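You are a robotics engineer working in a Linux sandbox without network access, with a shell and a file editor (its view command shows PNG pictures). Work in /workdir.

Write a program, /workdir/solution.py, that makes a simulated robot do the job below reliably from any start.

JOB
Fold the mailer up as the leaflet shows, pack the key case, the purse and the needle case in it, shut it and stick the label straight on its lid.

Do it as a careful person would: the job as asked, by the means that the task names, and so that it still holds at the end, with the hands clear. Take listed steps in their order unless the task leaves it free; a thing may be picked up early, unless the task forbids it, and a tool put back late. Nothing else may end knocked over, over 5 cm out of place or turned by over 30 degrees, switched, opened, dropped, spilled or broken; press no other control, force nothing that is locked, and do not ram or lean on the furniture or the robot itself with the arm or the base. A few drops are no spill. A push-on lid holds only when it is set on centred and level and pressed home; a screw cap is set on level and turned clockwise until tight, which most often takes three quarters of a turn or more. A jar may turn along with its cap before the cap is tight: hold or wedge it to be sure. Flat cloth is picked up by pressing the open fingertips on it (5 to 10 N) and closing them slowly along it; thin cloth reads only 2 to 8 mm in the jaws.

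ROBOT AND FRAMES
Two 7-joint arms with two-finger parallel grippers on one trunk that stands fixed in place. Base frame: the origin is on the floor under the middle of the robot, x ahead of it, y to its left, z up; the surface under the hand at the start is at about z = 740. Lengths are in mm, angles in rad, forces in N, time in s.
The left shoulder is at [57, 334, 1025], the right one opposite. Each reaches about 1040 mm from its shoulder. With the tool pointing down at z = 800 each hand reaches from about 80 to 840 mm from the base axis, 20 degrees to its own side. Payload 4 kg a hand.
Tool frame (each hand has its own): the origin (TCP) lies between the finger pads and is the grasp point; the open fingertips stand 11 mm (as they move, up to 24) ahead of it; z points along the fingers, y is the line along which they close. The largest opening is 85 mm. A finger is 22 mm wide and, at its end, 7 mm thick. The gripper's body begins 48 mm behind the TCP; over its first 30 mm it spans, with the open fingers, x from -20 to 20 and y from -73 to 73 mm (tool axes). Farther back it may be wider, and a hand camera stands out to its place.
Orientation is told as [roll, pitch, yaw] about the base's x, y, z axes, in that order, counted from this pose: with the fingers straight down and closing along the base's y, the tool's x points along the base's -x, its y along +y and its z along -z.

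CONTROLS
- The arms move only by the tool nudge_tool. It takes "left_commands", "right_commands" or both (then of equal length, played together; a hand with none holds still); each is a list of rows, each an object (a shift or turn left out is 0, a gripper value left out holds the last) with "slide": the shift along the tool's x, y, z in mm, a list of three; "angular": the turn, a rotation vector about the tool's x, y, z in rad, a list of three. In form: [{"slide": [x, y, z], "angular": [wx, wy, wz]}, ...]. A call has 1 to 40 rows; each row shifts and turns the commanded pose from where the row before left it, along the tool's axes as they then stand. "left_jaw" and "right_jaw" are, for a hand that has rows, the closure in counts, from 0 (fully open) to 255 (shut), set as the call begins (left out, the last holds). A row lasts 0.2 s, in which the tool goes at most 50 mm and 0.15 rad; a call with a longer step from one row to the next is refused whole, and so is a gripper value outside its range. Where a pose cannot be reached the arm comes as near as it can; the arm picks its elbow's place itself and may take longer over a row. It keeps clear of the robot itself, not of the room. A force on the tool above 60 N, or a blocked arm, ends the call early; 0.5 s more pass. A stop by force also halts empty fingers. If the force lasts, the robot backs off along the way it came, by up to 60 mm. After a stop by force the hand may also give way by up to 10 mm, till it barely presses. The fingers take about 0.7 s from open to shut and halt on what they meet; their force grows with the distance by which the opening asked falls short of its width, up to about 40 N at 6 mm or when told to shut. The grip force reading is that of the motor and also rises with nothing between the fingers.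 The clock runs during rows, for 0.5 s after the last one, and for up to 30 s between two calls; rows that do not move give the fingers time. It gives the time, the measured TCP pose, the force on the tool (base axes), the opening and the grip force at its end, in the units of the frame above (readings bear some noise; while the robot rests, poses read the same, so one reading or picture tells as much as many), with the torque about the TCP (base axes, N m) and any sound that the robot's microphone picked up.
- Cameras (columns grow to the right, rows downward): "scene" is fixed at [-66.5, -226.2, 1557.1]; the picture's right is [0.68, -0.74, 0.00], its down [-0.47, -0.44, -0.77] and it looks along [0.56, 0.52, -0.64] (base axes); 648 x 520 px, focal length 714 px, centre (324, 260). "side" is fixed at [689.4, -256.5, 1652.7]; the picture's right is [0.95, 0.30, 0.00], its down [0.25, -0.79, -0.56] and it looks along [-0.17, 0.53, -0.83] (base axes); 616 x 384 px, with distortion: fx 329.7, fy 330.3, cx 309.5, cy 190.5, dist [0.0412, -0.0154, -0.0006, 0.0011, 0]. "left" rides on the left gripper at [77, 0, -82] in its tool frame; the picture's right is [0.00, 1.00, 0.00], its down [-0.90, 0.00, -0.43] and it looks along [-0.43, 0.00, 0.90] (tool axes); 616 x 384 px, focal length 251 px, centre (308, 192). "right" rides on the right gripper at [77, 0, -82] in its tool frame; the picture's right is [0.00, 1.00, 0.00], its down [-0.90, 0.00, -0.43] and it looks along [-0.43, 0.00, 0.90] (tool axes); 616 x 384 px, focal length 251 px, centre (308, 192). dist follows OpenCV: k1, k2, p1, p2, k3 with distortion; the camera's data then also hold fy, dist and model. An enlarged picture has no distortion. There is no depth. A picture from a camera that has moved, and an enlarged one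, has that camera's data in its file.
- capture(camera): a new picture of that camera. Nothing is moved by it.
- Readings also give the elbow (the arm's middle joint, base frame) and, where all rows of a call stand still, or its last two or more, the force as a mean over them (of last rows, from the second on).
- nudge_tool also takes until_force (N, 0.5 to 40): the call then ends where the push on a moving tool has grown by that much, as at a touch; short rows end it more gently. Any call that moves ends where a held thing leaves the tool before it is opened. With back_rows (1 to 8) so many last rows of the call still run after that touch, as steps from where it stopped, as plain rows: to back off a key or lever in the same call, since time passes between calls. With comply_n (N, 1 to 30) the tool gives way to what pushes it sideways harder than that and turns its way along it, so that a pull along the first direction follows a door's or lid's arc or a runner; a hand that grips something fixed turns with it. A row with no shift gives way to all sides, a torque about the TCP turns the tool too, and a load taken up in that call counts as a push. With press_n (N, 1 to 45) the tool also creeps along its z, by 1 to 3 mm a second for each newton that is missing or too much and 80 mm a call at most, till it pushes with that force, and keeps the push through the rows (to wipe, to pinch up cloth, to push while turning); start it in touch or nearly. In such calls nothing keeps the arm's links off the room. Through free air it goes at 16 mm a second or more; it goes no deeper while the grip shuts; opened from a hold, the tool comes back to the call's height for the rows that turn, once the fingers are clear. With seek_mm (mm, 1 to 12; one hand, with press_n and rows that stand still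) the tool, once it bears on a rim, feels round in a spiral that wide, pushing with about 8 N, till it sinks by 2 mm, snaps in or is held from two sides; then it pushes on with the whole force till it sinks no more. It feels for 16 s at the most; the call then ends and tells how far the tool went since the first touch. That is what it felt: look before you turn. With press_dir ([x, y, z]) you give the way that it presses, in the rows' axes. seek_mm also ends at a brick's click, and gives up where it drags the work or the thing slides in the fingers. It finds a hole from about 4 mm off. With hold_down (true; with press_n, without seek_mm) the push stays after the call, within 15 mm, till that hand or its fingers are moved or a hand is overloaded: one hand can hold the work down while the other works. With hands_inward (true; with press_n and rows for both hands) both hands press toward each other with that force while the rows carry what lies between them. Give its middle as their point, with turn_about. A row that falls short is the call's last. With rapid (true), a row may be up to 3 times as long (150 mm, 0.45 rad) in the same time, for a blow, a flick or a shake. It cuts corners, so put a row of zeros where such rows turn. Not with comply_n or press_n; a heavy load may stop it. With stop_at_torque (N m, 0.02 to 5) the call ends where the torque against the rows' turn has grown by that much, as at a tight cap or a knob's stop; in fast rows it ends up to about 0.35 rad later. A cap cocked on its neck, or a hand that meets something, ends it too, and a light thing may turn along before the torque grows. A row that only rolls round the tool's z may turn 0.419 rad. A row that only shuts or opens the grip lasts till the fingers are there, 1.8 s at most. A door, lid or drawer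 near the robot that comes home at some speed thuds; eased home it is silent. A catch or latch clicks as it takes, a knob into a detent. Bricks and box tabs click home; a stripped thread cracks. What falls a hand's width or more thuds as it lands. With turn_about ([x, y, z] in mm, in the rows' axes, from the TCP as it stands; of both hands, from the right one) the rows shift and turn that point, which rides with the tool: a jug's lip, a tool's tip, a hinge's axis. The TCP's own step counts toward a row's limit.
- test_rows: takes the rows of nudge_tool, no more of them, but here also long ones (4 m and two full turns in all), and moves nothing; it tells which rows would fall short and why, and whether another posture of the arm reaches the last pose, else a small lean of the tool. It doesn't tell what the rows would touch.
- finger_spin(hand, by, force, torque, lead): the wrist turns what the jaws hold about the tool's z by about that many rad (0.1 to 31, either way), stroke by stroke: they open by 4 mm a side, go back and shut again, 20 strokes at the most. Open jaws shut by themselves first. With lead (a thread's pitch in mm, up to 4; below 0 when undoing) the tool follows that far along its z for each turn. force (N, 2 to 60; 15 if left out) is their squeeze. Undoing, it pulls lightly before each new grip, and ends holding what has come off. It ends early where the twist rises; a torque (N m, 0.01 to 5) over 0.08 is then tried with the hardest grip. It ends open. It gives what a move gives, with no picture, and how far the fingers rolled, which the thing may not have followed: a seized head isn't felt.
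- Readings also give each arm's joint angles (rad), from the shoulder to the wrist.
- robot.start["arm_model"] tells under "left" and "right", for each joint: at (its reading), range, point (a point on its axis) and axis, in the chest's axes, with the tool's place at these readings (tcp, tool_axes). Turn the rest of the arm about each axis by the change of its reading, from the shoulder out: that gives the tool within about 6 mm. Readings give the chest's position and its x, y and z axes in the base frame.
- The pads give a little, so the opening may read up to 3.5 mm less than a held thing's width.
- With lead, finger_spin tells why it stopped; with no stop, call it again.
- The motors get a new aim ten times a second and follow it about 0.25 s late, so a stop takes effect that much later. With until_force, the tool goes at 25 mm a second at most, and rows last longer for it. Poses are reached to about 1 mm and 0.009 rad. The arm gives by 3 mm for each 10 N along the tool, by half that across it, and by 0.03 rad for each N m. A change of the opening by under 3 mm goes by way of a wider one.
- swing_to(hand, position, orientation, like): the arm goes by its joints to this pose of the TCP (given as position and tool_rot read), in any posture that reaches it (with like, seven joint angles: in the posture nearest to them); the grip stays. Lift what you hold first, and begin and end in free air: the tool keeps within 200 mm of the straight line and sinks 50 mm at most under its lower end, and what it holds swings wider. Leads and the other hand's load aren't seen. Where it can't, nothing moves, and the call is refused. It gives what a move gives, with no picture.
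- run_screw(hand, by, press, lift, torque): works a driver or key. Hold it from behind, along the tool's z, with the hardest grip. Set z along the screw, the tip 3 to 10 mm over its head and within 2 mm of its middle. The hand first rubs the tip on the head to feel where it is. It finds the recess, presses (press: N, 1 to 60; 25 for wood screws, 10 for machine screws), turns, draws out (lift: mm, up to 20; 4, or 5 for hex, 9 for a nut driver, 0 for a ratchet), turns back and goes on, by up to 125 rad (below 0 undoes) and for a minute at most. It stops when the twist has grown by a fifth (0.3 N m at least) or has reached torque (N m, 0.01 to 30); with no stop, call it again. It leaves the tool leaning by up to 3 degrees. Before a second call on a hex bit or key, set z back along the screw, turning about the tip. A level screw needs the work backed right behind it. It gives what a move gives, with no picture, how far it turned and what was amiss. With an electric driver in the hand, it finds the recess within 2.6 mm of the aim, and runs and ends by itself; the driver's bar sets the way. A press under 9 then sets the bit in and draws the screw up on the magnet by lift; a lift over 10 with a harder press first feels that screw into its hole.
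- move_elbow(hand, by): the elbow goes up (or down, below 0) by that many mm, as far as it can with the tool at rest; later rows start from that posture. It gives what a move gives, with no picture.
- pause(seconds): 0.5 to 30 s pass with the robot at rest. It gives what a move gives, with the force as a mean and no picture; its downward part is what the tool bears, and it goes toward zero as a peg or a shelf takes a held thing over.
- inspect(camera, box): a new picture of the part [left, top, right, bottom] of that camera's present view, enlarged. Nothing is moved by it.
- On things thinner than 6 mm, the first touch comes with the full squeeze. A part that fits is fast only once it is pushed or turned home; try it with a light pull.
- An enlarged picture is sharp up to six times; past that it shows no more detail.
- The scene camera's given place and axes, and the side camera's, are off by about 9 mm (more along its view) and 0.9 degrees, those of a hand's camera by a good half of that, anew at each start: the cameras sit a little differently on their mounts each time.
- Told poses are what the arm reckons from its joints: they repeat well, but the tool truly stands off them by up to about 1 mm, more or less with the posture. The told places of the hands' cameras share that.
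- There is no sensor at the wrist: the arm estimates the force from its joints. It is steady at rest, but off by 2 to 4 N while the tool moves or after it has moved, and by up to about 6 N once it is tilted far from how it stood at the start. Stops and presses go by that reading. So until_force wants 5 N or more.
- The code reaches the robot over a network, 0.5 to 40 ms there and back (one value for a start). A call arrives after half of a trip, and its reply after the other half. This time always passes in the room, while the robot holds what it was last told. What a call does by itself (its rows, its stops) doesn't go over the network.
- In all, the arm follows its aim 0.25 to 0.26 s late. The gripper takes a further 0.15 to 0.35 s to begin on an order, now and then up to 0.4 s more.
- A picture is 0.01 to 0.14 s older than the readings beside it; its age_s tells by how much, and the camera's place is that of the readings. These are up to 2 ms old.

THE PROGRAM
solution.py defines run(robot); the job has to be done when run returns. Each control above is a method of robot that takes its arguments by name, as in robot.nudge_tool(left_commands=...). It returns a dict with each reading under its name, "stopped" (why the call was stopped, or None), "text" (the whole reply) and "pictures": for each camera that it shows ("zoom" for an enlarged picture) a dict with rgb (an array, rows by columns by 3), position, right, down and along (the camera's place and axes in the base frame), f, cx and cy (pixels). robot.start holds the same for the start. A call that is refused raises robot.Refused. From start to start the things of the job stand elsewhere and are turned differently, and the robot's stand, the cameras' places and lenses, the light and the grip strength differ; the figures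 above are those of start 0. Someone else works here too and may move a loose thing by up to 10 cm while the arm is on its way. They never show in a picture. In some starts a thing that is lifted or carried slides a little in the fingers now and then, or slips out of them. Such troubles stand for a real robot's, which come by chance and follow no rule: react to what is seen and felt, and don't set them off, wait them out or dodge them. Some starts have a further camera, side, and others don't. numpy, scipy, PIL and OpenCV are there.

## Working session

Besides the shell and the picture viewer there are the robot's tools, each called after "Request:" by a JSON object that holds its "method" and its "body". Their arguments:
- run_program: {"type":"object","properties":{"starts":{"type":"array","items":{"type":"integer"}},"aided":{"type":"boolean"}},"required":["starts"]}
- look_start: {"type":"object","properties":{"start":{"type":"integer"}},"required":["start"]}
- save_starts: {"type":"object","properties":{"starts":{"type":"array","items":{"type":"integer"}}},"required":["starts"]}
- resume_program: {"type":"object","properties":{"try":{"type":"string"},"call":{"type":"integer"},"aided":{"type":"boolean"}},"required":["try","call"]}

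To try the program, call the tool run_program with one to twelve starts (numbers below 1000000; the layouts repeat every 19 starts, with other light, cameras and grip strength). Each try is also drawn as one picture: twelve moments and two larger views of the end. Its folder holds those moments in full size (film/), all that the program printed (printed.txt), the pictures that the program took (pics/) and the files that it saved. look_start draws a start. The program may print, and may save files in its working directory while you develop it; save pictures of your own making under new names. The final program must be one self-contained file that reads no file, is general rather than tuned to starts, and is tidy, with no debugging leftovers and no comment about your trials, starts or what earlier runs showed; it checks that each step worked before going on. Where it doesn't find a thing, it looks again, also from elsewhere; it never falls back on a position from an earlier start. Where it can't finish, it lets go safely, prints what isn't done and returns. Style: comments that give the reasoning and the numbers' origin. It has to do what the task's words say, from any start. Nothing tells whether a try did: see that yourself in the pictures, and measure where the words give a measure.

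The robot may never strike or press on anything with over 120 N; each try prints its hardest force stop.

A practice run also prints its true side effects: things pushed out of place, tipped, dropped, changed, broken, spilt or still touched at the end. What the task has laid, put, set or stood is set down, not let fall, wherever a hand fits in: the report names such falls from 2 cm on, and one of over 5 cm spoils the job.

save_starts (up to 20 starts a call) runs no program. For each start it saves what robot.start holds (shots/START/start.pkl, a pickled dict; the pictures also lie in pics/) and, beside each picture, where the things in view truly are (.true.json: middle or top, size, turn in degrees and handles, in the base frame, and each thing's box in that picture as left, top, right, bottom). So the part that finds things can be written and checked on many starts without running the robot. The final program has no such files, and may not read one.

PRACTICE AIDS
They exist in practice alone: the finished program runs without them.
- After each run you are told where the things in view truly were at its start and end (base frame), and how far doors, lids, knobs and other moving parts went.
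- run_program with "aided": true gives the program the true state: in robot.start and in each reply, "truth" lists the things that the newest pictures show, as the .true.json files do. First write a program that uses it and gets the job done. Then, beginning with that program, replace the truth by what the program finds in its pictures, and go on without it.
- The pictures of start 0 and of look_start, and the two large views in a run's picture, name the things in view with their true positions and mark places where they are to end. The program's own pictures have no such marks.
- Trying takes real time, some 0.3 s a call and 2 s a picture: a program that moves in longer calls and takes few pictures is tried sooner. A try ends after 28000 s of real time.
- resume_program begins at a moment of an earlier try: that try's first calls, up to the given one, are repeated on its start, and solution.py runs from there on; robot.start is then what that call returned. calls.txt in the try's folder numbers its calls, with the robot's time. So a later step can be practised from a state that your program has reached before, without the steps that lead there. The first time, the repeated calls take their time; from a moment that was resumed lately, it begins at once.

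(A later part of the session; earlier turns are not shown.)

```bash
cd /workdir && cat src/c_vision.py src/d_plan.py
```

```text
# ---------------------------------------------------------------------------- seeing

# A hand's camera in tool axes: its place, and its right, down and viewing directions as columns.
CAMERA_AT, CAMERA_AXES = vec(77, 0, -82), np.array([[0, -0.903, -0.43], [1, 0, 0], [0, -0.43, 0.903]])
CELL = 4.0            # maps of the table have cells of this size; rows go with y, columns with x
GRID = np.stack(np.meshgrid(np.arange(120, 1080, CELL), np.arange(-480, 960, CELL)), -1)


def ramp(value, low, high):
    return np.clip((value - low) / (high - low), 0, 1)


def disc(radius):
    return cv2.getStructuringElement(cv2.MORPH_ELLIPSE, (2 * radius + 1,) * 2)


class Camera:
    """What has been learnt about a hand camera: how it sits on its mount, and the table's colour in it."""

    def __init__(self):
        self.mount = np.zeros(6)      # shift in mm and turn in degrees, in its own axes
        self.table = None


class View:
    """A picture. Colours are logarithms less the table's, which cancels the cast and most shading."""

    def __init__(self, picture, camera, opening):
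        self.camera, self.f, self.middle = camera, picture['f'], vec(picture['cx'], picture['cy']) - 0.5
        self.told = vec(*picture['position']), np.array([picture[k] for k in ('right', 'down', 'along')], float).T
        red, green, blue = np.moveaxis(np.log(picture['rgb'].astype(np.float32) + 8), -1, 0)
        colours = np.dstack([(red + green + blue) / 3, red - blue, green - (red + blue) / 2])
        colours = cv2.GaussianBlur(colours, (0, 0), 0.7)
        self.shown = self.beside_fingers(colours.shape[:2], opening)
        if camera.table is None:
            # Table and card fill most of the work area, and the table is the cooler of the two.
            area = (np.abs(GRID - (600, 300)) < (200, 330)).all(-1) & (self.from_above(self.shown, 0) > 0.99)
            sample = self.from_above(colours, 0)[area]
            camera.table = np.median(sample[sample[:, 1] < np.percentile(sample[:, 1], 45)], 0)
        self.colours = colours - camera.table
        self.light, self.warm, self.green = np.moveaxis(self.colours, -1, 0)

    def beside_fingers(self, shape, opening):
        """1 where the camera's own fingers and their links are not in the picture."""
        shown, y, z = np.ones(shape, np.uint8), opening / 2, TIP - shortening(opening)
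        for s in (-1, 1):
            for half, outline in ((11, [(y, z), (y + 13, z), (y + 13, z - 45), (y, z - 45)]),
                                  (15, [(y, z - 38), (y + 30, z - 42), (66, -62), (66, -80), (0, -80), (0, -52)])):
                corners = np.array([(x, s * a, b) for x in (-half, half) for a, b in outline])
                local = (corners - CAMERA_AT) @ CAMERA_AXES
                pixels = self.pixels(self.told[0] + local @ self.told[1].T)
                cv2.fillConvexPoly(shown, cv2.convexHull(np.int32(pixels)), 0)
        return np.float32(cv2.erode(shown, disc(6 if self.camera.mount.any() else 16)))

    def eye(self):
        return self.told[0] + self.told[1] @ self.camera.mount[:3]

    def pixels(self, points):
        local = (points - self.eye()) @ (self.told[1] @ turn(np.radians(self.camera.mount[3:])))
        return self.middle + self.f * local[..., :2] / np.maximum(local[..., 2:], 1e-3)

    def sample(self, image, pixels):
        return cv2.remap(np.float32(image), np.float32(np.clip(pixels, -1e4, 1e4)), None, cv2.INTER_LINEAR)

    def from_above(self, image, height, grid=GRID):
        """The image laid out on a level plane so high over the table."""
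        return self.sample(image, self.pixels(np.dstack([grid, np.full(grid.shape[:2], TABLE + height)])))

    def across(self, points, across, reach):
        """Colours on short lines across edges, a pixel apart, with the lines' directions in the picture."""
        at = self.pixels(points)
        normal = self.pixels(points + across) - at
        normal /= np.linalg.norm(normal, axis=1, keepdims=True) + 1e-9
        lines = at[:, None] + np.arange(-reach, reach + 1)[:, None] * normal[:, None]
        return self.sample(self.colours, lines), self.sample(self.shown, lines) > 0.99, normal


def is_card(colours):
    # Card is 0.55 warmer than the table; red leather is as warm, but lacks 0.3 of green.
    return ramp(colours[..., 1], 0.18, 0.38) * ramp(colours[..., 2], -0.2, -0.1)


def is_item(name, colours):
    """1 on the red key case, the green purse or the blue needle case: half way from the table's colour to its."""
    warm, green = colours[..., 1], colours[..., 2]
    return {'key case': np.minimum(ramp(-green, 0.06, 0.18), ramp(warm, 0.2, 0.4)),
            'purse': ramp(green, 0.1, 0.22),
            'needle case': ramp(-warm, 0.16, 0.32)}[name]


def mosaic(views, measure, height, grid=GRID):
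    """The mean of a measure over all views, as a map, and where any of them shows it."""
    total = sum(view.from_above(measure(view.colours) * view.shown, height, grid) for view in views)
    count = sum(view.from_above(view.shown, height, grid) for view in views)
    return total / np.maximum(count, 0.5), count > 0.5


def stamp(outlines, yaw, radius, cell=CELL):
    """Outlines, turned by yaw, filled on a square whose middle is their origin."""
    half = int(radius / cell)
    image = np.zeros((2 * half + 1,) * 2, np.uint8)
    for outline in outlines:
        cv2.fillPoly(image, [np.int32((np.array(outline) @ turn_z(yaw)[:2, :2].T / cell + half) * 16)], 1, shift=4)
    return image


def best_match(image, pattern, yaws, height=0.0, grid=GRID):
    """The place where pattern(yaw) fits the map best, and how well."""
    best = -np.inf, None
    for yaw in yaws:
        scores = cv2.filter2D(np.float32(image), -1, np.float32(pattern(yaw)), borderType=cv2.BORDER_CONSTANT)
        row, column = np.unravel_index(scores.argmax(), scores.shape)
        if scores[row, column] > best[0]:
            best = scores[row, column], Place(*grid[row, column], yaw, TABLE + height)
    return best


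def against_ring(inside, width):
    """A pattern that gives the mean inside a shape less the mean on a ring round it."""
    ring = cv2.dilate(inside, disc(width)) - inside
    return inside / inside.sum() - ring / ring.sum()


def strongest(response):
    """For each line, the offset of its strongest response, to a part of a pixel, and that response."""
    reach = response.shape[1] // 2
    rows = np.arange(len(response))
    best = 1 + (response - 0.15 * (np.arange(-reach, reach + 1) / reach) ** 2)[:, 1:-1].argmax(1)
    before, peak, after = (response[rows, best + k] for k in (-1, 0, 1))
    part = np.clip((after - before) / np.maximum(2 * (2 * peak - before - after), 1e-3), -0.5, 0.5)
    return best - reach + part, peak


def settle(numbers, spread, apply, project, match, reaches):
    """Adjusts a model's numbers till its edges lie on those in the pictures (robust least squares).

    apply(numbers) sets the model, project() gives its points' pixels, and match(reach) gives for the
    points in sight their numbers, their edges' normals, how far off the real edges lie, and weights.
    """
    first, spread = np.array(numbers, float), np.asarray(spread, float)
    numbers = first.copy()
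    for reach in reaches:
        apply(numbers)
        index, normal, miss, weight = match(reach)
        base, slopes = project()[index], []
        for step in 0.01 * np.eye(len(numbers)):
            apply(numbers + step)
            slopes.append(dot(project()[index] - base, normal) / 0.01)
        slopes, change = np.array(slopes), np.zeros(len(numbers))
        for scale in np.geomspace(reach / 2, 0.7, 6):
            weighted = slopes * weight / (1 + ((change @ slopes - miss) / scale) ** 2) ** 2
            change = np.linalg.solve(weighted @ slopes.T + np.diag(spread ** -2.0),
                                     weighted @ miss + (first - numbers) / spread ** 2)
        numbers += change
    apply(numbers)


def card_edges(mailer, view, reach):
    """How well an edge of card shows at each offset across each of the mailer's edges in sight."""
    index, shift, across, on_card = mailer.seen_edges(view.eye())
    colours, shown, normal = view.across(mailer.rim()[index] + shift, across, reach + 2)
    inside, outside = (colours[:, :-4] + colours[:, 1:-3]) / 2, (colours[:, 3:-1] + colours[:, 4:]) / 2
    shown = shown[:, :-4] & shown[:, 4:]
    step = np.where(on_card[:, None], np.abs(inside - outside)[..., 0] / 0.35 * is_card(outside),
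                    (inside - outside)[..., 1] / 0.45)
    return index, normal, np.tanh(np.maximum(step, 0)) * is_card(colours[:, :-4]) * shown, colours, shown, on_card


def fit_mailer(mailer, views, loose, cameras=(), reaches=(8, 5, 3, 2)):
    """Fits the mailer to the pictures. `loose` is {'place' or a crease: how far off it may be}."""
    creases = [name for name in loose if name != 'place']

    def apply(numbers):
        mailer.centre[:2], mailer.yaw = numbers[:2], numbers[2]
        mailer.angles.update(zip(creases, numbers[3:]))
        for camera, mount in zip(cameras, numbers[3 + len(creases):].reshape(-1, 6)):
            camera.mount = mount.copy()

    def match(reach):
        parts = []
        for k, view in enumerate(views):
            index, normal, response, _, _, on_card = card_edges(mailer, view, reach + 1)
            miss, strength = strongest(response)
            parts.append((index + k * len(RIM_PANEL), normal, miss, ramp(strength, 0.25, 0.6) * np.where(on_card, 0.3, 1)))
        return [np.concatenate(part) for part in zip(*parts)]

    place = loose.get('place', 0.01)
    # The mounts are told to be off by about 5 mm and half a degree.
    settle(np.r_[mailer.centre[:2], mailer.yaw, [mailer.angles[name] for name in creases],
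                 np.ravel([camera.mount for camera in cameras])],
           [place, place, place / 2] + [loose[name] for name in creases] + [3, 3, 6, 0.4, 0.4, 0.4] * len(cameras),
           apply, lambda: np.vstack([view.pixels(mailer.rim()) for view in views]), match, reaches)


def agreement(mailer, view, reach=2):
    """Each edge that shows where the model has it counts for it; a missing one, or table instead of card, against."""
    index, _, response, colours, shown, on_card = card_edges(mailer, view, reach)
    inside = colours[:, 0]
    missing = is_card(inside) * np.where(on_card, 0.3, 0.5)
    table = (1 - ramp(inside[:, 1], 0.1, 0.25)) * ramp(inside[:, 0], -1.2, -0.8)
    return np.sum((response.max(1) - missing - table) * shown.all(1))


def fit_crease(mailer, views, name, low, high, loose):
    """Finds how far a crease is folded, anywhere from low to high, while the `loose` parts give a little."""
    before = mailer.centre.copy(), mailer.yaw, dict(mailer.angles)

    def trial(angle):
        mailer.centre, mailer.yaw, mailer.angles = before[0].copy(), before[1], {**before[2], name: angle}
    angles, scores = np.arange(low, high + 1, 2.0), []
    for angle in angles:
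        trial(angle)
        scores.append(sum(agreement(mailer, view, 4) for view in views))
    scores, found = np.array(scores), []
    for _ in range(3):
        angle = angles[scores.argmax()]
        scores[np.abs(angles - angle) < 7] = -np.inf
        trial(angle)
        fit_mailer(mailer, views, {**loose, name: 4}, reaches=(6, 4, 2))
        found.append((sum(agreement(mailer, view) for view in views), mailer.centre, mailer.yaw, mailer.angles))
    _, mailer.centre, mailer.yaw, mailer.angles = max(found, key=lambda fit: fit[0])
    return mailer.angles[name]


def find_blank(views):
    """The flat blank, wherever it lies in the views, or None."""
    card, seen = mosaic(views, is_card, CARD)
    score, place = best_match((card - 0.5) * seen, lambda yaw: against_ring(stamp(BLANK, yaw, 350), 5),
                              range(-180, 180, 3))
    if score < 0.45:
        return None
    mailer = Mailer(*place.centre[:2], place.yaw)
    fit_mailer(mailer, views, {'place': 20})
    mailer.score = score
    return mailer


def find_item(name, views, grid=GRID):
    """Where an item lies on the table, or None: the patch of its colour that has its size."""
    cell = grid[0, 1, 0] - grid[0, 0, 0]
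    colour, _ = mosaic(views, lambda colours: is_item(name, colours), ITEMS[name][2], grid)
    colour = cv2.morphologyEx(colour, cv2.MORPH_CLOSE, disc(int(6 / cell)))      # bridges stitching and zip
    pattern = lambda yaw: against_ring(stamp([item_outline(name)], yaw, 75, cell), int(np.ceil(9 / cell)))
    score, place = best_match(colour, pattern, range(-90, 90, 10), 0, grid)
    score, place = best_match(colour, pattern, place.yaw + np.arange(-8, 9, 2), 0, grid)
    place.score = score
    return place if score > 0.4 else None


def find_label(views, grid=GRID):
    """The label on its feeder, or None: a white square with the dark feeder behind and beside it."""
    cell = grid[0, 1, 0] - grid[0, 0, 0]
    light, seen = mosaic(views, lambda colours: np.clip(colours[..., 0], -0.5, 0.4), LABEL_HEIGHT, grid)
    light = cv2.morphologyEx(light, cv2.MORPH_CLOSE, disc(int(5 / cell)))      # wipes out the print

    def pattern(yaw):
        label = stamp([LABEL], yaw, 120, cell)
        feeder = stamp([FEEDER], yaw, 120, cell) & ~label
        return (against_ring(label, int(12 / cell)) + label / label.sum() - feeder / feeder.sum()) / 2
    score, place = best_match(light, pattern, range(-180, 180, 6), LABEL_HEIGHT, grid)
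    place.score = score
    return place if score > 0.3 else None


def fit_label(place, views, loose=10.0, slack=0.01):
    """Fits a level label's outline to the pictures; gives the share of its edge that shows there."""
    rim, outward = along_outline(LABEL, 3)

    glare = [0.0]      # white paper looks a little larger than it is

    def apply(numbers):
        place.centre, place.yaw, glare[0] = numbers[:3].copy(), numbers[3], numbers[4]

    def outline():
        return place.point(rim + glare[0] * outward)

    def match(reach):
        parts = []
        for k, view in enumerate(views):
            colours, shown, normal = view.across(outline(), place.way(outward), reach + 2)
            # Paper is brighter than all round it. Undoing the logarithm keeps blur from shifting the edge.
            light = np.exp(colours[..., 0])
            step = (light[:, :-2] - light[:, 2:]) / light.max(1, keepdims=True) * shown[:, :-2] * shown[:, 2:]
            miss, strength = strongest(step * 2.5)
            parts.append((np.arange(len(rim)) + k * len(rim), normal, miss, ramp(strength, 0.1, 0.3)))
        return [np.concatenate(part) for part in zip(*parts)]

    settle(np.r_[place.centre, place.yaw, 0], [loose, loose, slack, loose, 1], apply,
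           lambda: np.vstack([view.pixels(outline()) for view in views]), match, (10, 6, 3, 2))
    _, _, miss, weight = match(3)
    return np.mean(weight * (np.abs(miss) < 1.5))


def bare_table(view):
    """1 where the picture shows the bare table: large, smooth patches of its colour."""
    soft = cv2.GaussianBlur(view.colours, (0, 0), 1.0)
    slope = np.hypot(*np.gradient(soft, axis=(0, 1))).max(-1)
    even = (slope < 0.03) & (np.abs(soft[..., 1]) < 0.18) & (np.abs(soft[..., 2]) < 0.07) & (soft[..., 0] > -1)
    count, patches = cv2.connectedComponents(np.uint8(even & (view.shown > 0)), connectivity=4)
    size = np.bincount(patches.ravel(), minlength=count)
    light, warm = (np.bincount(patches.ravel(), part.ravel(), count) / np.maximum(size, 1)
                   for part in (view.light, view.warm))
    good = (size > 1500) & (np.abs(light) < 0.4) & (warm < 0.08)
    good[0] = False
    return cv2.dilate(cv2.morphologyEx(np.uint8(good[patches]), cv2.MORPH_CLOSE, disc(2)), disc(2))


def obstacles(views, mailer, items, label):
    """The cells taken by things that stay where they are, and the x of the table's near edge.

    A cell is free if some camera saw the table, the blank or an item there.
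    """
    free = np.max([view.from_above(bare_table(view), 0) for view in views], 0) > 0.5
    edge = GRID[0, np.argmax(free[np.abs(GRID[:, 0, 1] - 300) < 450].mean(0) > 0.15), 0] - 4
    loose = covered(mailer, BLANK)
    for name, item in items.items():
        loose |= covered(item, [item_outline(name, 15)])
    free |= cv2.dilate(np.uint8(loose), disc(3)) > 0
    free |= GRID[..., 0] < edge + 16      # the table's edging and the air before it
    blocked = cv2.morphologyEx(np.uint8(~free), cv2.MORPH_OPEN, disc(3)) > 0      # slivers are shadows
    return blocked & ~covered(label, [FEEDER_ROOM]), edge


def covered(place, outlines):
    """The cells of the map under outlines given in a place's frame."""
    cells = np.zeros(GRID.shape[:2], np.uint8)
    for outline in outlines:
        corners = place.point([(u, v, 0) for u, v in outline])[:, :2]
        cv2.fillPoly(cells, [np.int32((corners - GRID[0, 0]) / CELL * 16)], 1, shift=4)
    return cells > 0


def grid_round(point, radius, cell):
    steps = np.arange(-radius, radius, cell)
    return np.stack(np.meshgrid(point[0] + steps, point[1] + steps), -1)


# ---------------------------------------------------------------------------- planning

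SHOULDER = {'left': vec(57, 334), 'right': vec(57, -334)}
LEFT_AT_EASE = (-0.3, 0.8, 0, 1.1, 0, 1.25, 0.3)      # joint angles with the wrist unflipped
PITCH = 20.0
```

```bash
cd /workdir && cat src/e_poses.py && cat dev/sweep.py dev/lib.py
```

```text
# ---------------------------------------------------------------------------- poses, in the mailer's frame

def on_panel(angles, name, u, v, face=-1):
    """A point of a panel's outer face (or its middle, with face 0), and the way into the box from it."""
    axes, shift = panel_frames(angles)[name]
    return axes @ vec(u, v, face * CARD / 2) + shift, axes[:, 2]


def above(pose, z):
    """The pose, raised if need be so that no corner of the fingertips is below z."""
    return raised(pose, max(0.0, z - pose[2] - (TIP_CORNERS @ axes_of(pose).T)[:, 2].min()))


def backed(pose, distance):
    return pose - np.r_[distance * axes_of(pose)[:, 2], 0, 0, 0]


def leaning(sideways, forward, spin=90):
    axes = turn([0, np.radians(sideways), 0]) @ turn([np.radians(forward), 0, 0]) @ axes_of(vec(0, 0, 0, 0, 0, spin))
    return pose_from(np.zeros(3), axes, spin)[3:]


def finger_at(point, opening, hold, toward):
    """The pose that has one open finger's tip at `point`: the one on the side `toward`."""
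    axes = axes_of(np.r_[0, 0, 0, hold])
    side = np.sign(axes[:, 1] @ toward)
    return np.r_[point - axes @ vec(0, side * opening / 2, -shortening(opening)), hold]


def round_side_crease(s, radius, angle):
    return vec(s * (98.2 + radius * cosd(angle)), 0, CARD / 2 + radius * sind(angle))


def hook_path(s, steps):
    """The lower finger of a hand that leans out 45 degrees, as a hook under a side strip."""
    return [finger_at(round_side_crease(s, *step), 70, leaning(s * 45, 0), (s, 0, 0)) for step in steps]


def roll_pose(s, curl, opening):
    """The inner finger bears on the inner wall, curled so far past upright; the outer one backs the outer wall."""
    lean = np.interp(curl, (45, 90, 120, 155), (50, 30, 15, 0))
    crease = vec(98.2 - 6.8 * sind(curl / 2), 70.6 + 6.8 * cosd(curl / 2)) + 1.5 * vec(cosd(curl), sind(curl))
    u = 100.2 - opening * cosd(lean)
    z = crease[1] + (crease[0] - u) * cosd(curl) / sind(curl) if curl < 160 else 0
    return finger_at(vec(s * u, 0, max(z, 33)), opening, leaning(s * lean, np.interp(lean, (30, 50), (20, 8))), (-s, 0, 0))


def lid_angles(back, tilt, **more):
    """The creases with the lid tilted so far from upright toward the front."""
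    return {'back': back, 'lid': 90 - back + tilt, **more}


def wing_pose(side, back, tilt, fold):
    """Pinching a wing over its upper edge, 42 mm from its crease, with the camera inward."""
    s, name = SIDE[side], side + ' wing'
    axes, shift = panel_frames(lid_angles(back, tilt, **{name: fold}))[name]
    x, z = axes @ vec(-s, 0, 0), axes @ vec(0, -1, 0)
    tip = axes @ vec(s * (87 + 42), 130.2 + 84, 0) + shift
    return pose_from(tip - TIP * z, np.stack([x, np.cross(z, x), z], 1), 90)


def flap_pose(back, tilt, fold, by_edge):
    """Shut fingertips on the flap's edge, or on its face 51 mm from its crease."""
    angles = lid_angles(back, tilt, flap=fold)
    hold = (0, -np.interp(tilt + fold, (125, 165), (35, 18)), 90)
    if by_edge:
        return backed(np.r_[on_panel(angles, 'flap', -10, 311.5, 0)[0], hold], -1.5)
    return touching(*on_panel(angles, 'flap', -10, 249.6 + 51), hold, True)


SPAN = 62      # the opening with which one finger bears on the flap and the other on the lid


def tuck_pose(back, tilt, fold):
    reach = np.interp(tilt + fold, (125, 162, 178), (48, 43, 31))
    point, _ = on_panel(lid_angles(back, tilt, flap=fold), 'flap', -15, 249.6 + reach)
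    rise = (reach + CARD / 2 * np.tan(np.radians(fold / 2))) * sind(fold)
    lean = max(0.0, np.degrees(np.arcsin(rise / SPAN)) + tilt - 90)
    point = point + vec(0, np.interp(tilt + fold, (80, 100), (6.5, 0)), 0)
    return finger_at(point, SPAN, (0, -lean, 180), (0, -1, 0))


def lid_pose(back, tilt, reach, lean):
    """The rear finger on the lid, so far from its crease."""
    return finger_at(on_panel(lid_angles(back, tilt), 'lid', -15, 130.2 + reach)[0], SPAN, (0, -lean, 180), (0, 1, 0))


def label_pose(roll, askew):
    """In the label's frame: its left front corner pinched, and bent up by `roll` a third of the way in."""
    axes = turn_z(askew) @ turn([np.radians(-2), 0, 0]) @ np.array([[-1., 0, 0], [0, 0, 1], [0, 1, 0]]).T
    return swung(pose_from(vec(-32, -33, 0.8) - TIP * axes[:, 2], axes, 180), vec(0, -15.3, 0.5), (-roll, 0, 0))


def grip_pose(item):
    """Astride an item, leaning 25 degrees along it as in the box; of the two ways round, the easier to reach."""
    x, y = item.centre[:2]
    base = SHOULDER['left'] - (x, y)
    bearing = np.degrees(np.arctan2(base[1], base[0])) % 360

    def strain(spin):
        # The wrist, 300 mm up the hand, is at ease 500 mm from the shoulder; the last joint
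        # can't turn the camera to within 18 degrees of the arm's own base.
        wrist = base + 300 * sind(25) * vec(cosd(spin), sind(spin))
        return abs(np.hypot(*wrist) - 500) + (0 if bearing - 325 < spin < bearing - 35 else 1000)
    spin = min(wrap(item.yaw, 180) + vec(-180, 0, 180), key=strain)
    return vec(x, y, TABLE + 2, -25 * cosd(spin), -25 * sind(spin), spin)
"Runs the folding steps on the kinematic robot with nominal angles; records hand sweeps and reach."
import sys,glob,io,contextlib,pickle; sys.path[:0]=['/workdir/dev']
exec(''.join(open(f).read() for f in sorted(glob.glob('/workdir/src/*.py'))))
import kin
np.set_printoptions(precision=1,suppress=True,linewidth=200)
class Rob(kin.Fake):
    def __init__(s,ik=True):
        super().__init__(12); s.log=[]; s.bad=[]; s.tag=''; s.ik=ik; s.margin={}
    def reply(s):
        r=super().reply(); r['text']='heard: click'
        for h in s.H: r[h+'_grip_width']=max(s.w[h],2.7)
        return r
    def nudge_tool(s,**k):
        hs=[h for h in s.H if h+'_commands' in k]
        for h in hs:
            if h+'_jaw' in k: s.w[h]=max(0,85.3-.336*k[h+'_jaw'])
        for i in range(len(k[hs[0]+'_commands'])):
            for h in hs:
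                r=k[h+'_commands'][i]; p,R=s.cmd[h]; sl=np.array(r.get('slide',[0,0,0.])); an=np.array(r.get('angular',[0,0,0.]),float)
                assert np.linalg.norm(sl)<=50 and (np.linalg.norm(an)<=.15 or np.linalg.norm(an[:2])<1e-4 and abs(an[2])<.419),(s.tag,sl,an)
                if not(sl.any() or an.any()): continue
                p=p+R@sl; R=R@kin.rv(an); s.cmd[h]=p,R
                if s.ik:
                    a=s.arm[h]; a.q,e,g=a.ik(p,R)
                    if e>1.5 or g>.015: s.bad.append((s.tag,h,e,g,[j+1 for j in range(7) if min(a.q[j]-a.lim[j,0],a.lim[j,1]-a.q[j])<1e-3],p))
            s.log.append((s.tag,{h:(*s.cmd[h],s.w[h]) for h in s.H})); s.t+=.2
        s.t+=.5; return s.reply()
    def swing_to(s,hand,position,orientation,like):
        R=Rotation.from_euler('xyz',orientation).as_matrix()@kin.R0; s.cmd[hand]=np.array(position),R; a=s.arm[hand]; a.q=a.ik(np.array(position),R,np.array(like))[0]; return s.reply()
NOM={'front':(14,87),'flap':(14,67),'back':(60,82),'lid':(36,90)}
class Dry(Job):
    def view(s,h): return None
    def look(s,*a,**k): pass
    def measure(s,hand,name,low,high,**k):
        s.mailer.angles[name]=a=(14 if high==40 else 87 if 'ear' in name or name=='front' else 40 if 'outer' in name else 67 if name=='flap' else (60 if low==0 else 82) if name=='back' else 36 if high<80 else 90); return a
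    def pick(s,name):
        s.arms.go({'left':[s.mailer.out((-330,0,130,0,-25,90)),s.mailer.out((-330,0,32,0,-25,90))]},jaws={'left':ITEMS[name][1]}); s.carried=name
    def label_lid(s):
        s.arms.go({'right':[s.mailer.out(label_pose(30,0)+vec(200,-60,180,0,0,0))]}); s.stick(0)
fit_mailer=lambda *a,**k:None
fit_label=lambda *a,**k:1
def dry(x,y,yaw=-90,ik=True):
    r=Rob(ik); j=Dry(r); j.mailer=Mailer(x,y,yaw)
    j.arms.go({h:[vec(*p)] for h,p in SURVEY[1].items()}); j.arms.go({'right':[vec(450,-60,1050,0,0,0)],'left':[vec(x+90,y,1010,-25,0,0)]}); r.log=[]
    for name,f in j.steps()[2:]: r.tag=f.__name__; f()
    return r
if __name__=='__main__':
    for a in sys.argv[1:]:
        r=dry(*eval(a)); B={}
        for tag,h,e,g,J,p in r.bad:
            if e+g*100>B.get((tag,h),(0,))[0]: B[tag,h]=(e+g*100,'%s %s %.0fmm %.2f J%s at%s'%(tag,h[0],e,g,J,p.astype(int)))
        print(a,'t%.0f'%r.t,' | '.join(v[1] for v in B.values()),flush=True)
import json,glob,numpy as np,cv2,sys,time
exec(''.join(open(f).read() for f in sorted(glob.glob('/workdir/src/[a-d]_*.py'))))
np.set_printoptions(precision=1,suppress=True,linewidth=200)
def pic(f):
    c=json.load(open(f+'.json')); c['rgb']=np.ascontiguousarray(cv2.imread(f+'.png')[:,:,::-1]); return c
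def view(f,cam,w=None):
    c=pic(f); v=View(c,cam,c.get('w',0) if w is None else w); v.rgb=c['rgb']; v.meta=c; return v
def true_pose(T):
    "blank pose from the hinges' pivots"
    t=T['mailer']; yaw=t['yaw']; P=[];Q=[]
    for n,(par,pt,way,_) in PANELS.items():
        k='mailer '+{'front':'front wall','back':'back wall','flap':'tuck flap'}.get(n,n.replace('outer','outer wall').replace('inner','inner wall').replace('top','wall top').replace('wing','lid wing'))
        if k in T and 'ear' not in n and 'wing' not in n and pt: P.append(pt);Q.append(T[k]['pivot'][:2])
    P=np.array(P+[(0,0)],float);Q=np.array(Q+[t['centre'][:2]]); p=P-P.mean(0);q=Q-Q.mean(0)
    a=np.degrees(np.arctan2((p[:,0]*q[:,1]-p[:,1]*q[:,0]).sum(),(p*q).sum())); return np.r_[Q.mean(0)-turn_z(a)[:2,:2]@P.mean(0),a]
def draw(m,v,s=2):
    im=cv2.resize(v.rgb,None,fx=s,fy=s,interpolation=cv2.INTER_CUBIC); i,sh,ac,on=m.seen_edges(v.eye())
    for p,o in zip(v.pixels(m.rim()[i]+sh),on):
        if np.abs(p).max()<2000: cv2.circle(im,tuple(np.int32((p+.5)*s)),1,(255,0,255) if o else (0,255,0),-1)
    cs,_=cv2.findContours(np.uint8(cv2.resize(v.shown,None,fx=s,fy=s)<.5),0,1); cv2.drawContours(im,cs,-1,(255,255,0),1)
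    return im
def sheet(ims,cols,name='/workdir/tmp/m.png'):
    ims=list(ims)+[0*ims[0]]*(-len(ims)%cols); cv2.imwrite(name,np.vstack([np.hstack(ims[i:i+cols]) for i in range(0,len(ims),cols)])[:,:,::-1])
```

```bash
cd /workdir && sed -n 1,330p src/f_job.py
```

```text
# ---------------------------------------------------------------------------- the job

HOLD_IN = {'left': (-42, -5, 3, -15, 0, 180), 'right': (42, -5, 3, 15, 0, 0)}
CAMERA_FRONT = {'left': 258.0, 'right': 270.0}
SURVEY = [{'left': (400, 600, 1110, 0, 0, 180), 'right': (400, 30, 1110, 0, 0, 180)},
          {'left': (560, 520, 1110, -25, 0, 0), 'right': (560, -20, 1110, -25, 0, 0)}]
SURVEY_MORE = [{'left': (540, 560, 1090, 0, 0, 90), 'right': (480, -60, 1090, 0, 0, 90)},
               {'left': (450, 660, 1090, 0, 0, 0), 'right': (480, -100, 1090, 0, 0, -80)}]


class Job:
    def __init__(self, robot):
        self.arms = Arms(robot)
        self.cameras = {hand: Camera() for hand in HANDS}
        self.mailer = self.label = self.room = self.work = None
        self.items = {}
        self.holder = None      # the hand that pins the mailer down, and where it stood
        self.carried = None     # the item in the left hand

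    # ------------------------------------------------------------ moving and looking

    def go(self, hand, path, opening=None, **options):
        self.both({hand: path}, jaws=None if opening is None else {hand: opening}, **options)

    def both(self, paths, **options):
        self.arms.go({hand: [self.mailer.out(p) for p in path] for hand, path in paths.items()}, **options)
        if self.holder:
            # If the holding hand gives way, the mailer goes with it.
            hand, was = self.holder
            self.holder = hand, self.arms.pose(hand)[:2]
            self.mailer.centre[:2] += self.holder[1] - was

    def where(self, hand):
        return self.mailer.into(self.arms.pose(hand))

    def view(self, hand):
        self.arms.wait(0.5)      # a picture is older than the camera's told place, so the arm has to rest
        picture = self.arms.note(self.arms.robot.capture(camera=hand))['pictures'][hand]
        return View(picture, self.cameras[hand], self.arms.width(hand))

    def look(self, hand, place=2.0, **creases):
        fit_mailer(self.mailer, [self.view(hand)], {'place': place, **creases})

    def measure(self, hand, name, low, high, place=0.5, **creases):
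        return fit_crease(self.mailer, [self.view(hand)], name, low, high, {'place': place, **creases})

    def hold(self, hand, pose, opening=0, newtons=32, over=130):
        pose = np.asarray(pose, float)
        self.go(hand, [raised(pose, over), raised(pose, 5)], opening)
        self.arms.press(hand, newtons, hold_down=True)
        self.holder = hand, self.arms.pose(hand)[:2]

    def let_go(self):
        hand, _ = self.holder
        self.holder = None
        self.arms.aim[hand] = self.arms.pose(hand)
        here = self.where(hand)
        self.go(hand, [raised(here, 25)], speed=60, wait=1)
        self.go(hand, [raised(here, max(25, 135 - here[2]))])

    def park(self, hand, spin=None):
        here = self.mailer.into(self.arms.aim[hand])
        place = vec(SIDE[hand] * 240, -10, 170, SIDE[hand] * 10, 0, here[5])
        self.go(hand, [raised(here, max(0, 130 - here[2])), place], speed=240)
        if spin is not None:
            self.go(hand, [np.r_[place[:5], spin]])

    # ------------------------------------------------------------ finding things and making room

    def survey(self):
        """Finds everything from above, and from the blank's outline how the cameras sit on the hands."""
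        views = []
        for attempt in attempts('not everything was found on the table'):
            if attempt != 1:
                views = []
            for poses in SURVEY_MORE if attempt == 1 else SURVEY:
                self.arms.go({hand: [vec(*pose)] for hand, pose in poses.items()}, speed=240, jaws=dict(left=0, right=0))
                views += [self.view(hand) for hand in HANDS]
            self.mailer = find_blank(views)
            if self.mailer is None:
                continue
            fit_mailer(self.mailer, views, {'place': 20}, list(self.cameras.values()))
            self.items = {name: find_item(name, views) for name in ITEMS}
            self.label = find_label(views)
            if self.label and all(self.items.values()):
                break
        self.room = Room(*obstacles(views, self.mailer, self.items, self.label), self.label)

    def make_room(self):
        """Drags the blank to where both arms reach all of it, and first moves items that lie in the way."""
        self.work = self.room.work_place(self.items)
        self.arms.go({'right': [vec(450, -60, 1050, 0, 0, 0)]}, speed=240)
        for attempt in attempts('the blank could not be brought to a clear place', 6):
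            if attempt:
                self.find_blank_again()
            off = np.hypot(*(self.mailer.centre - self.work.centre)[:2]), abs(wrap(self.mailer.yaw - self.work.yaw))
            arrived = attempt and off[0] < 4 + attempt and off[1] < 2
            path = [] if arrived else self.room.drag_path(self.mailer, self.work, self.items)
            for name in ITEMS:
                spot = self.room.spot_for(name, self.items, [self.mailer] + path, self.work)
                if spot:
                    self.move_item(name, spot)
            if arrived:
                break
            self.drag(path)

    def find_blank_again(self):
        m = self.mailer
        for lean, back in ((-25, 0), (0, 60)):
            self.arms.go({'left': [vec(min(m.centre[0] + 90 + back, 620), m.centre[1], TABLE + 270, lean, 0, 0)]},
                         speed=240, jaws={'left': 0})
            found = find_blank([self.view('left')])
            if found:
                m.centre, m.yaw = found.centre, found.yaw
                return
        raise Failed('the blank was lost from sight')

    def drag(self, path):
        """Open fingertips press on the bottom and steer it; the pads grip card better than card grips the table."""
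        m, arms = self.mailer, self.arms
        spin = (m.yaw - path[-1].yaw) / 2
        pose = vec(0, 0, -8, 0, 0, spin - m.yaw)
        self.go('left', [raised(pose, 130), raised(pose, 6)], 85)
        arms.press('left', 18)
        pose = m.into(arms.aim['left'])
        arms.press('left', 18, path=[place.out(pose) for place in path], speed=60, spin_rate=15)
        arms.go({'left': [raised(arms.aim['left'], 25)]}, speed=60)
        arms.go({'left': [raised(arms.aim['left'], 100)]})
        m.centre, m.yaw = path[-1].centre.copy(), path[-1].yaw

    # ------------------------------------------------------------ items

    def search(self, name):
        """Looks for an item from high above, from one place after another."""
        x, y = self.items[name].centre[:2]
        for x, y in ((np.clip(x, 450, 640), np.clip(y, 300, 640)), (480, 620), (640, 560), (520, 330)):
            here = self.arms.aim['left']
            self.arms.go({'left': [raised(here, max(0, TABLE + 130 - here[2])), vec(x, y, TABLE + 300, -25, 0, 0)]},
                         jaws={'left': 85})
            found = find_item(name, [self.view('left')], GRID[GRID[:, 0, 1] > 0])
            if found:
                self.items[name] = found
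                return
        raise Failed(f'the {name} was not found')

    def pick(self, name):
        arms, width = self.arms, ITEMS[name][1]
        for _ in attempts(f'the {name} could not be picked up', 7):
            # The last look is from just above it, in case it has been moved meanwhile.
            was = self.items[name]
            grip = grip_pose(was)
            low = np.hypot(*(arms.aim['left'] - grip)[:2]) < 120
            arms.go({'left': [raised(grip, 60 if low else 130), raised(grip, 60)]}, jaws={'left': 85})
            item = find_item(name, [self.view('left')], grid_round(was.centre, 130, 1.5))
            if item is None:
                self.search(name)
                continue
            self.items[name] = item
            if np.hypot(*(item.centre - was.centre)[:2]) > 15 or abs(wrap(item.yaw - was.yaw, 180)) > 15:
                continue
            spin = grip[5] + wrap(item.yaw - grip[5], 180)
            grip = vec(*item.centre[:2], grip[2], -25 * cosd(spin), -25 * sind(spin), spin)
            arms.go({'left': [raised(grip, 25)]}, jaws={'left': width + 20}, wait=1)
            if not arms.move({'left': [grip]}, speed=25, until_force=10):
                arms.go({'left': [grip]}, jaws={'left': width - 8}, wait=4)
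                self.carried = name
                arms.go({'left': [raised(grip, 30)]}, speed=80)
                if self.still_holding():
                    return
            arms.go({'left': [raised(arms.aim['left'], 40)]}, speed=80, jaws={'left': width + 20})

    def still_holding(self):
        # The pads give by up to 3.5 mm; with nothing between them the jaws go on to 8 mm under the width.
        if self.carried and abs(self.arms.width('left') - ITEMS[self.carried][1]) > 5:
            self.carried = None
        return self.carried is not None

    def set_down(self, pose):
        """Lowers the item until it bears on something, at most to `pose`, and opens."""
        arms, width = self.arms, ITEMS[self.carried][1]
        arms.move({'left': [pose]}, speed=20, until_force=6)
        arms.go({'left': [arms.pose('left')]}, jaws={'left': width + 14}, wait=3)
        self.carried = None

    def move_item(self, name, spot):
        arms = self.arms
        for _ in attempts(f'the {name} could not be moved out of the way'):
            self.pick(name)
            here = arms.aim['left']
            there = np.r_[spot.centre[:2], here[2:]]
            arms.go({'left': [there]}, speed=150)
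            if self.still_holding():
                break
            self.search(name)
        arms.go({'left': [raised(there, -20)]}, speed=80)
        self.set_down(raised(there, -34))
        arms.go({'left': [raised(there, 100)]})
        self.items[name] = Place(*there[:2], there[5])

    def pack(self, name, level):
        """Lays an item in the middle of the box, on what is there; the open hand fits nowhere else."""
        m, arms = self.mailer, self.arms
        hold = leaning(0, 25)      # away from the upright lid
        for _ in attempts(f'the {name} could not be packed'):
            self.pick(name)
            self.go('left', [raised(self.where('left'), 20), np.r_[-230, -20, 60, hold], np.r_[-170, -10, 120, hold]])
            if self.still_holding():
                break
            self.search(name)
        self.go('left', [np.r_[0, -6, 120, hold], np.r_[0, 2, 72, hold], np.r_[0, 6, level + 10, hold]], speed=150)
        self.set_down(m.out(np.r_[0, 6, level - 3, hold]))
        self.go('left', [np.r_[0, 2, 72, hold], np.r_[0, -6, 120, hold]], speed=150)
        self.go('left', [np.r_[0, -10, 130, hold]], 85, wait=2)
        self.look('left', back=2)
        self.go('left', [np.r_[-190, -10, 140, hold]])

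    def pack_all(self):
        self.go('left', [np.r_[-60, -20, 190, leaning(0, 20)]], 85)
        self.look('left', back=3, lid=2)
        self.go('left', [np.r_[-190, -10, 140, leaning(0, 25)]])
        level = 5.0
        for name, (_, _, height) in ITEMS.items():
            self.pack(name, level)
            level += height

    # ------------------------------------------------------------ folding

    def prise(self, hand, name, edge, inward, radius, hold, height=38):
        """Lifts a flat panel by friction: the fingers' side presses on its cut edge and rises round its crease."""
        m, arms = self.mailer, self.arms
        edge, inward = vec(*edge, 0), vec(*inward, 0)

        def at(z, bite):
            back = radius - np.sqrt(radius ** 2 - z ** 2)
            return touching(edge + (back + bite) * inward + vec(0, 0, z - 1), inward, hold, True)
        for attempt in attempts(f'the {name} panel would not lift', 4):
            self.go(hand, [raised(at(0, -7), 15), raised(at(0, -7), 4), at(0, -7)], speed=60, wait=2, loaded=True)
            idle = arms.force(hand)
            bite = 7.0 + attempt      # the arm gives about 1 mm to the newton sideways
            self.go(hand, [at(0, bite)], speed=30, wait=2, loaded=True)
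            for rise in (np.arange(1, 13), np.arange(14, height + 1, 2)):
                push = (idle - arms.force(hand)) @ m.way(inward)
                bite += np.clip((13 - push) * 0.6, -1, 4)
                self.go(hand, [at(z, bite) for z in rise], speed=30, loaded=True)
            self.go(hand, [at(height, -5), raised(at(0, -12), height + 15)], speed=60)
            if self.measure(hand, name, 0, 40, place=1.5) > 6:
                return

    def front_wall(self):
        hold, u = (0, 0, 90), -25

        def push(a):
            if a > 90:
                return touching(*on_panel({'front': a}, 'front', u, -61.4 - 57), hold)
            edge, _ = on_panel({'front': a}, 'front', u, -130.3)
            return touching(vec(u, edge[1] + 3, max(2, edge[2] - 20 + a / 12)), (0, 1, 0), hold)
        self.go('left', [(u - 60, -120, 200, *hold)], 0)
        self.hold('right', (0, 28, 7, 40, 0, 90))
        self.go('left', [(u, -130, 130, *hold)])
        self.look('left', place=4)
        self.prise('left', 'front', (u, -130.5), (0, 1), 69, hold)
        for attempt in attempts('the front wall would not stay up'):
            # A crease held for 8 s springs back to 0.65 of its fold beyond 12 degrees: 146 leaves 87.
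            start, top = min(self.mailer.angles['front'], 60), 146 + 4 * attempt
            self.go('left', [push(start) - vec(0, 14, 0, 0, 0, 0)])
            self.go('left', [push(a) for a in np.r_[np.arange(start, top - 3, 6), top]], speed=50, loaded=True)
            self.arms.wait(8)
            self.go('left', [push(a) for a in (120, 100, 85, 70, 60)], speed=100)
            self.go('left', [raised(self.where('left'), 100)])
            self.mailer.angles.update({'left front ear': -13, 'right front ear': -13})
            if self.measure('left', 'front', 20, 110, **{'left front ear': 6, 'right front ear': 6}) > 78:
                break
            self.go('left', [(u, -150, 100, *hold)])
        self.let_go()

    def raise_lid(self):
        """Pulls the back wall up by the flap: a push on the lid would bend the lid's crease instead."""
        m, arms = self.mailer, self.arms

        def hooked(fold, lead):
            v = 249.6 + 62 * cosd(fold) + 1.5 * sind(fold) - lead - 42.5
            return vec(0, v, max(6, 62 * sind(fold) - 14) - 11, 0, 0, 180)

        def pull(a):
            return vec(0, 61.4 + 189 * cosd(a), 38 + 189 * sind(a), 0, -max(0, a - 90) / 2, 180)
        self.go('left', [(-200, 0, 150, 0, 0, 90)])
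        self.hold('right', (0, 155, 7, 25, -28, 90))
        self.go('left', [(-150, 200, 130, 0, 0, 90), (0, 270, 110, 0, -5, 90)], 0)
        self.look('left', place=4)
        self.go('left', [(0, 325, 30, 0, -5, 90)])
        self.prise('left', 'flap', (0, 311.5), (0, -1), 62, (0, -5, 90))
        self.go('left', [(0, 290, 70, 0, 0, 90), (0, 275, 70, 0, 0, 180)], 85)
        fold = m.angles['flap']
        self.go('left', [raised(hooked(fold, -8), 30), hooked(fold, -8), hooked(fold, 4)], speed=50, loaded=True)
        self.go('left', [hooked(f, 4) for f in np.arange(fold, 66, 5)], speed=25, loaded=True)
        self.go('left', [(0, 250, 38, 0, 0, 180)], 0, speed=45, wait=4, loaded=True)
        if arms.width('left') < 1.2:
            raise Failed('the flap was not caught')
        self.let_go()
        self.hold('right', (50, -20, 7, 45, -12, 270))
        self.go('left', [pull(a) for a in (*range(0, 101, 10), 108, 116)], speed=80, loaded=True)
        arms.wait(6)
        self.go('left', [pull(a) for a in (108, 100, 90, 80, 72)], speed=120, loaded=True)
        self.go('left', [pull(72)], 85, wait=3)
        self.go('left', [raised(pull(72), 40), (30, 255, 245, 0, -12, 90)])
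        self.let_go()
        m.angles.update(lid=2, flap=10)
        if self.measure('left', 'back', 0, 90, place=2, lid=3, flap=5) < 40:
            raise Failed('the back wall did not come up')

    def back_wall(self):
        self.raise_lid()
        u = 30

        def push(a):
            return touching(*on_panel({'back': a}, 'back', u, 61.4 + 55), (0, np.interp(a, (80, 135), (28, 6)), 90))
        self.hold('right', (205, 10, -8, 25, 0, 180), 85)
        for attempt in attempts('the back wall would not stay up'):
            self.go('left', [(u, 275, 230, 0, -8, 90), (u, 275, 160, 0, -3, 90), (u, 275, 40, 0, 0, 90),
                             (u, 230, 35, 0, 12, 90), (u, 200, 35, 0, 20, 90)], 0)
            self.go('left', [(u, 170, 40, 0, 26, 90), (u, 140, 45, 0, 30, 90), push(75)], speed=80)
            self.go('left', [push(a) for a in (85, 95, 105, 115, 125, 133, 140, 147, 153 + 3 * attempt)], speed=50, loaded=True)
            self.arms.wait(8)
            self.go('left', [push(a) for a in (130, 115, 100, 85, 75)] + [(u, 160, 60, 0, 5, 90)], speed=100)
            self.go('left', [(u, 180, 230, 0, 0, 90)])
            if self.measure('left', 'back', 40, 110, place=2, lid=3, flap=5) > 75:
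                break
        self.let_go()
```

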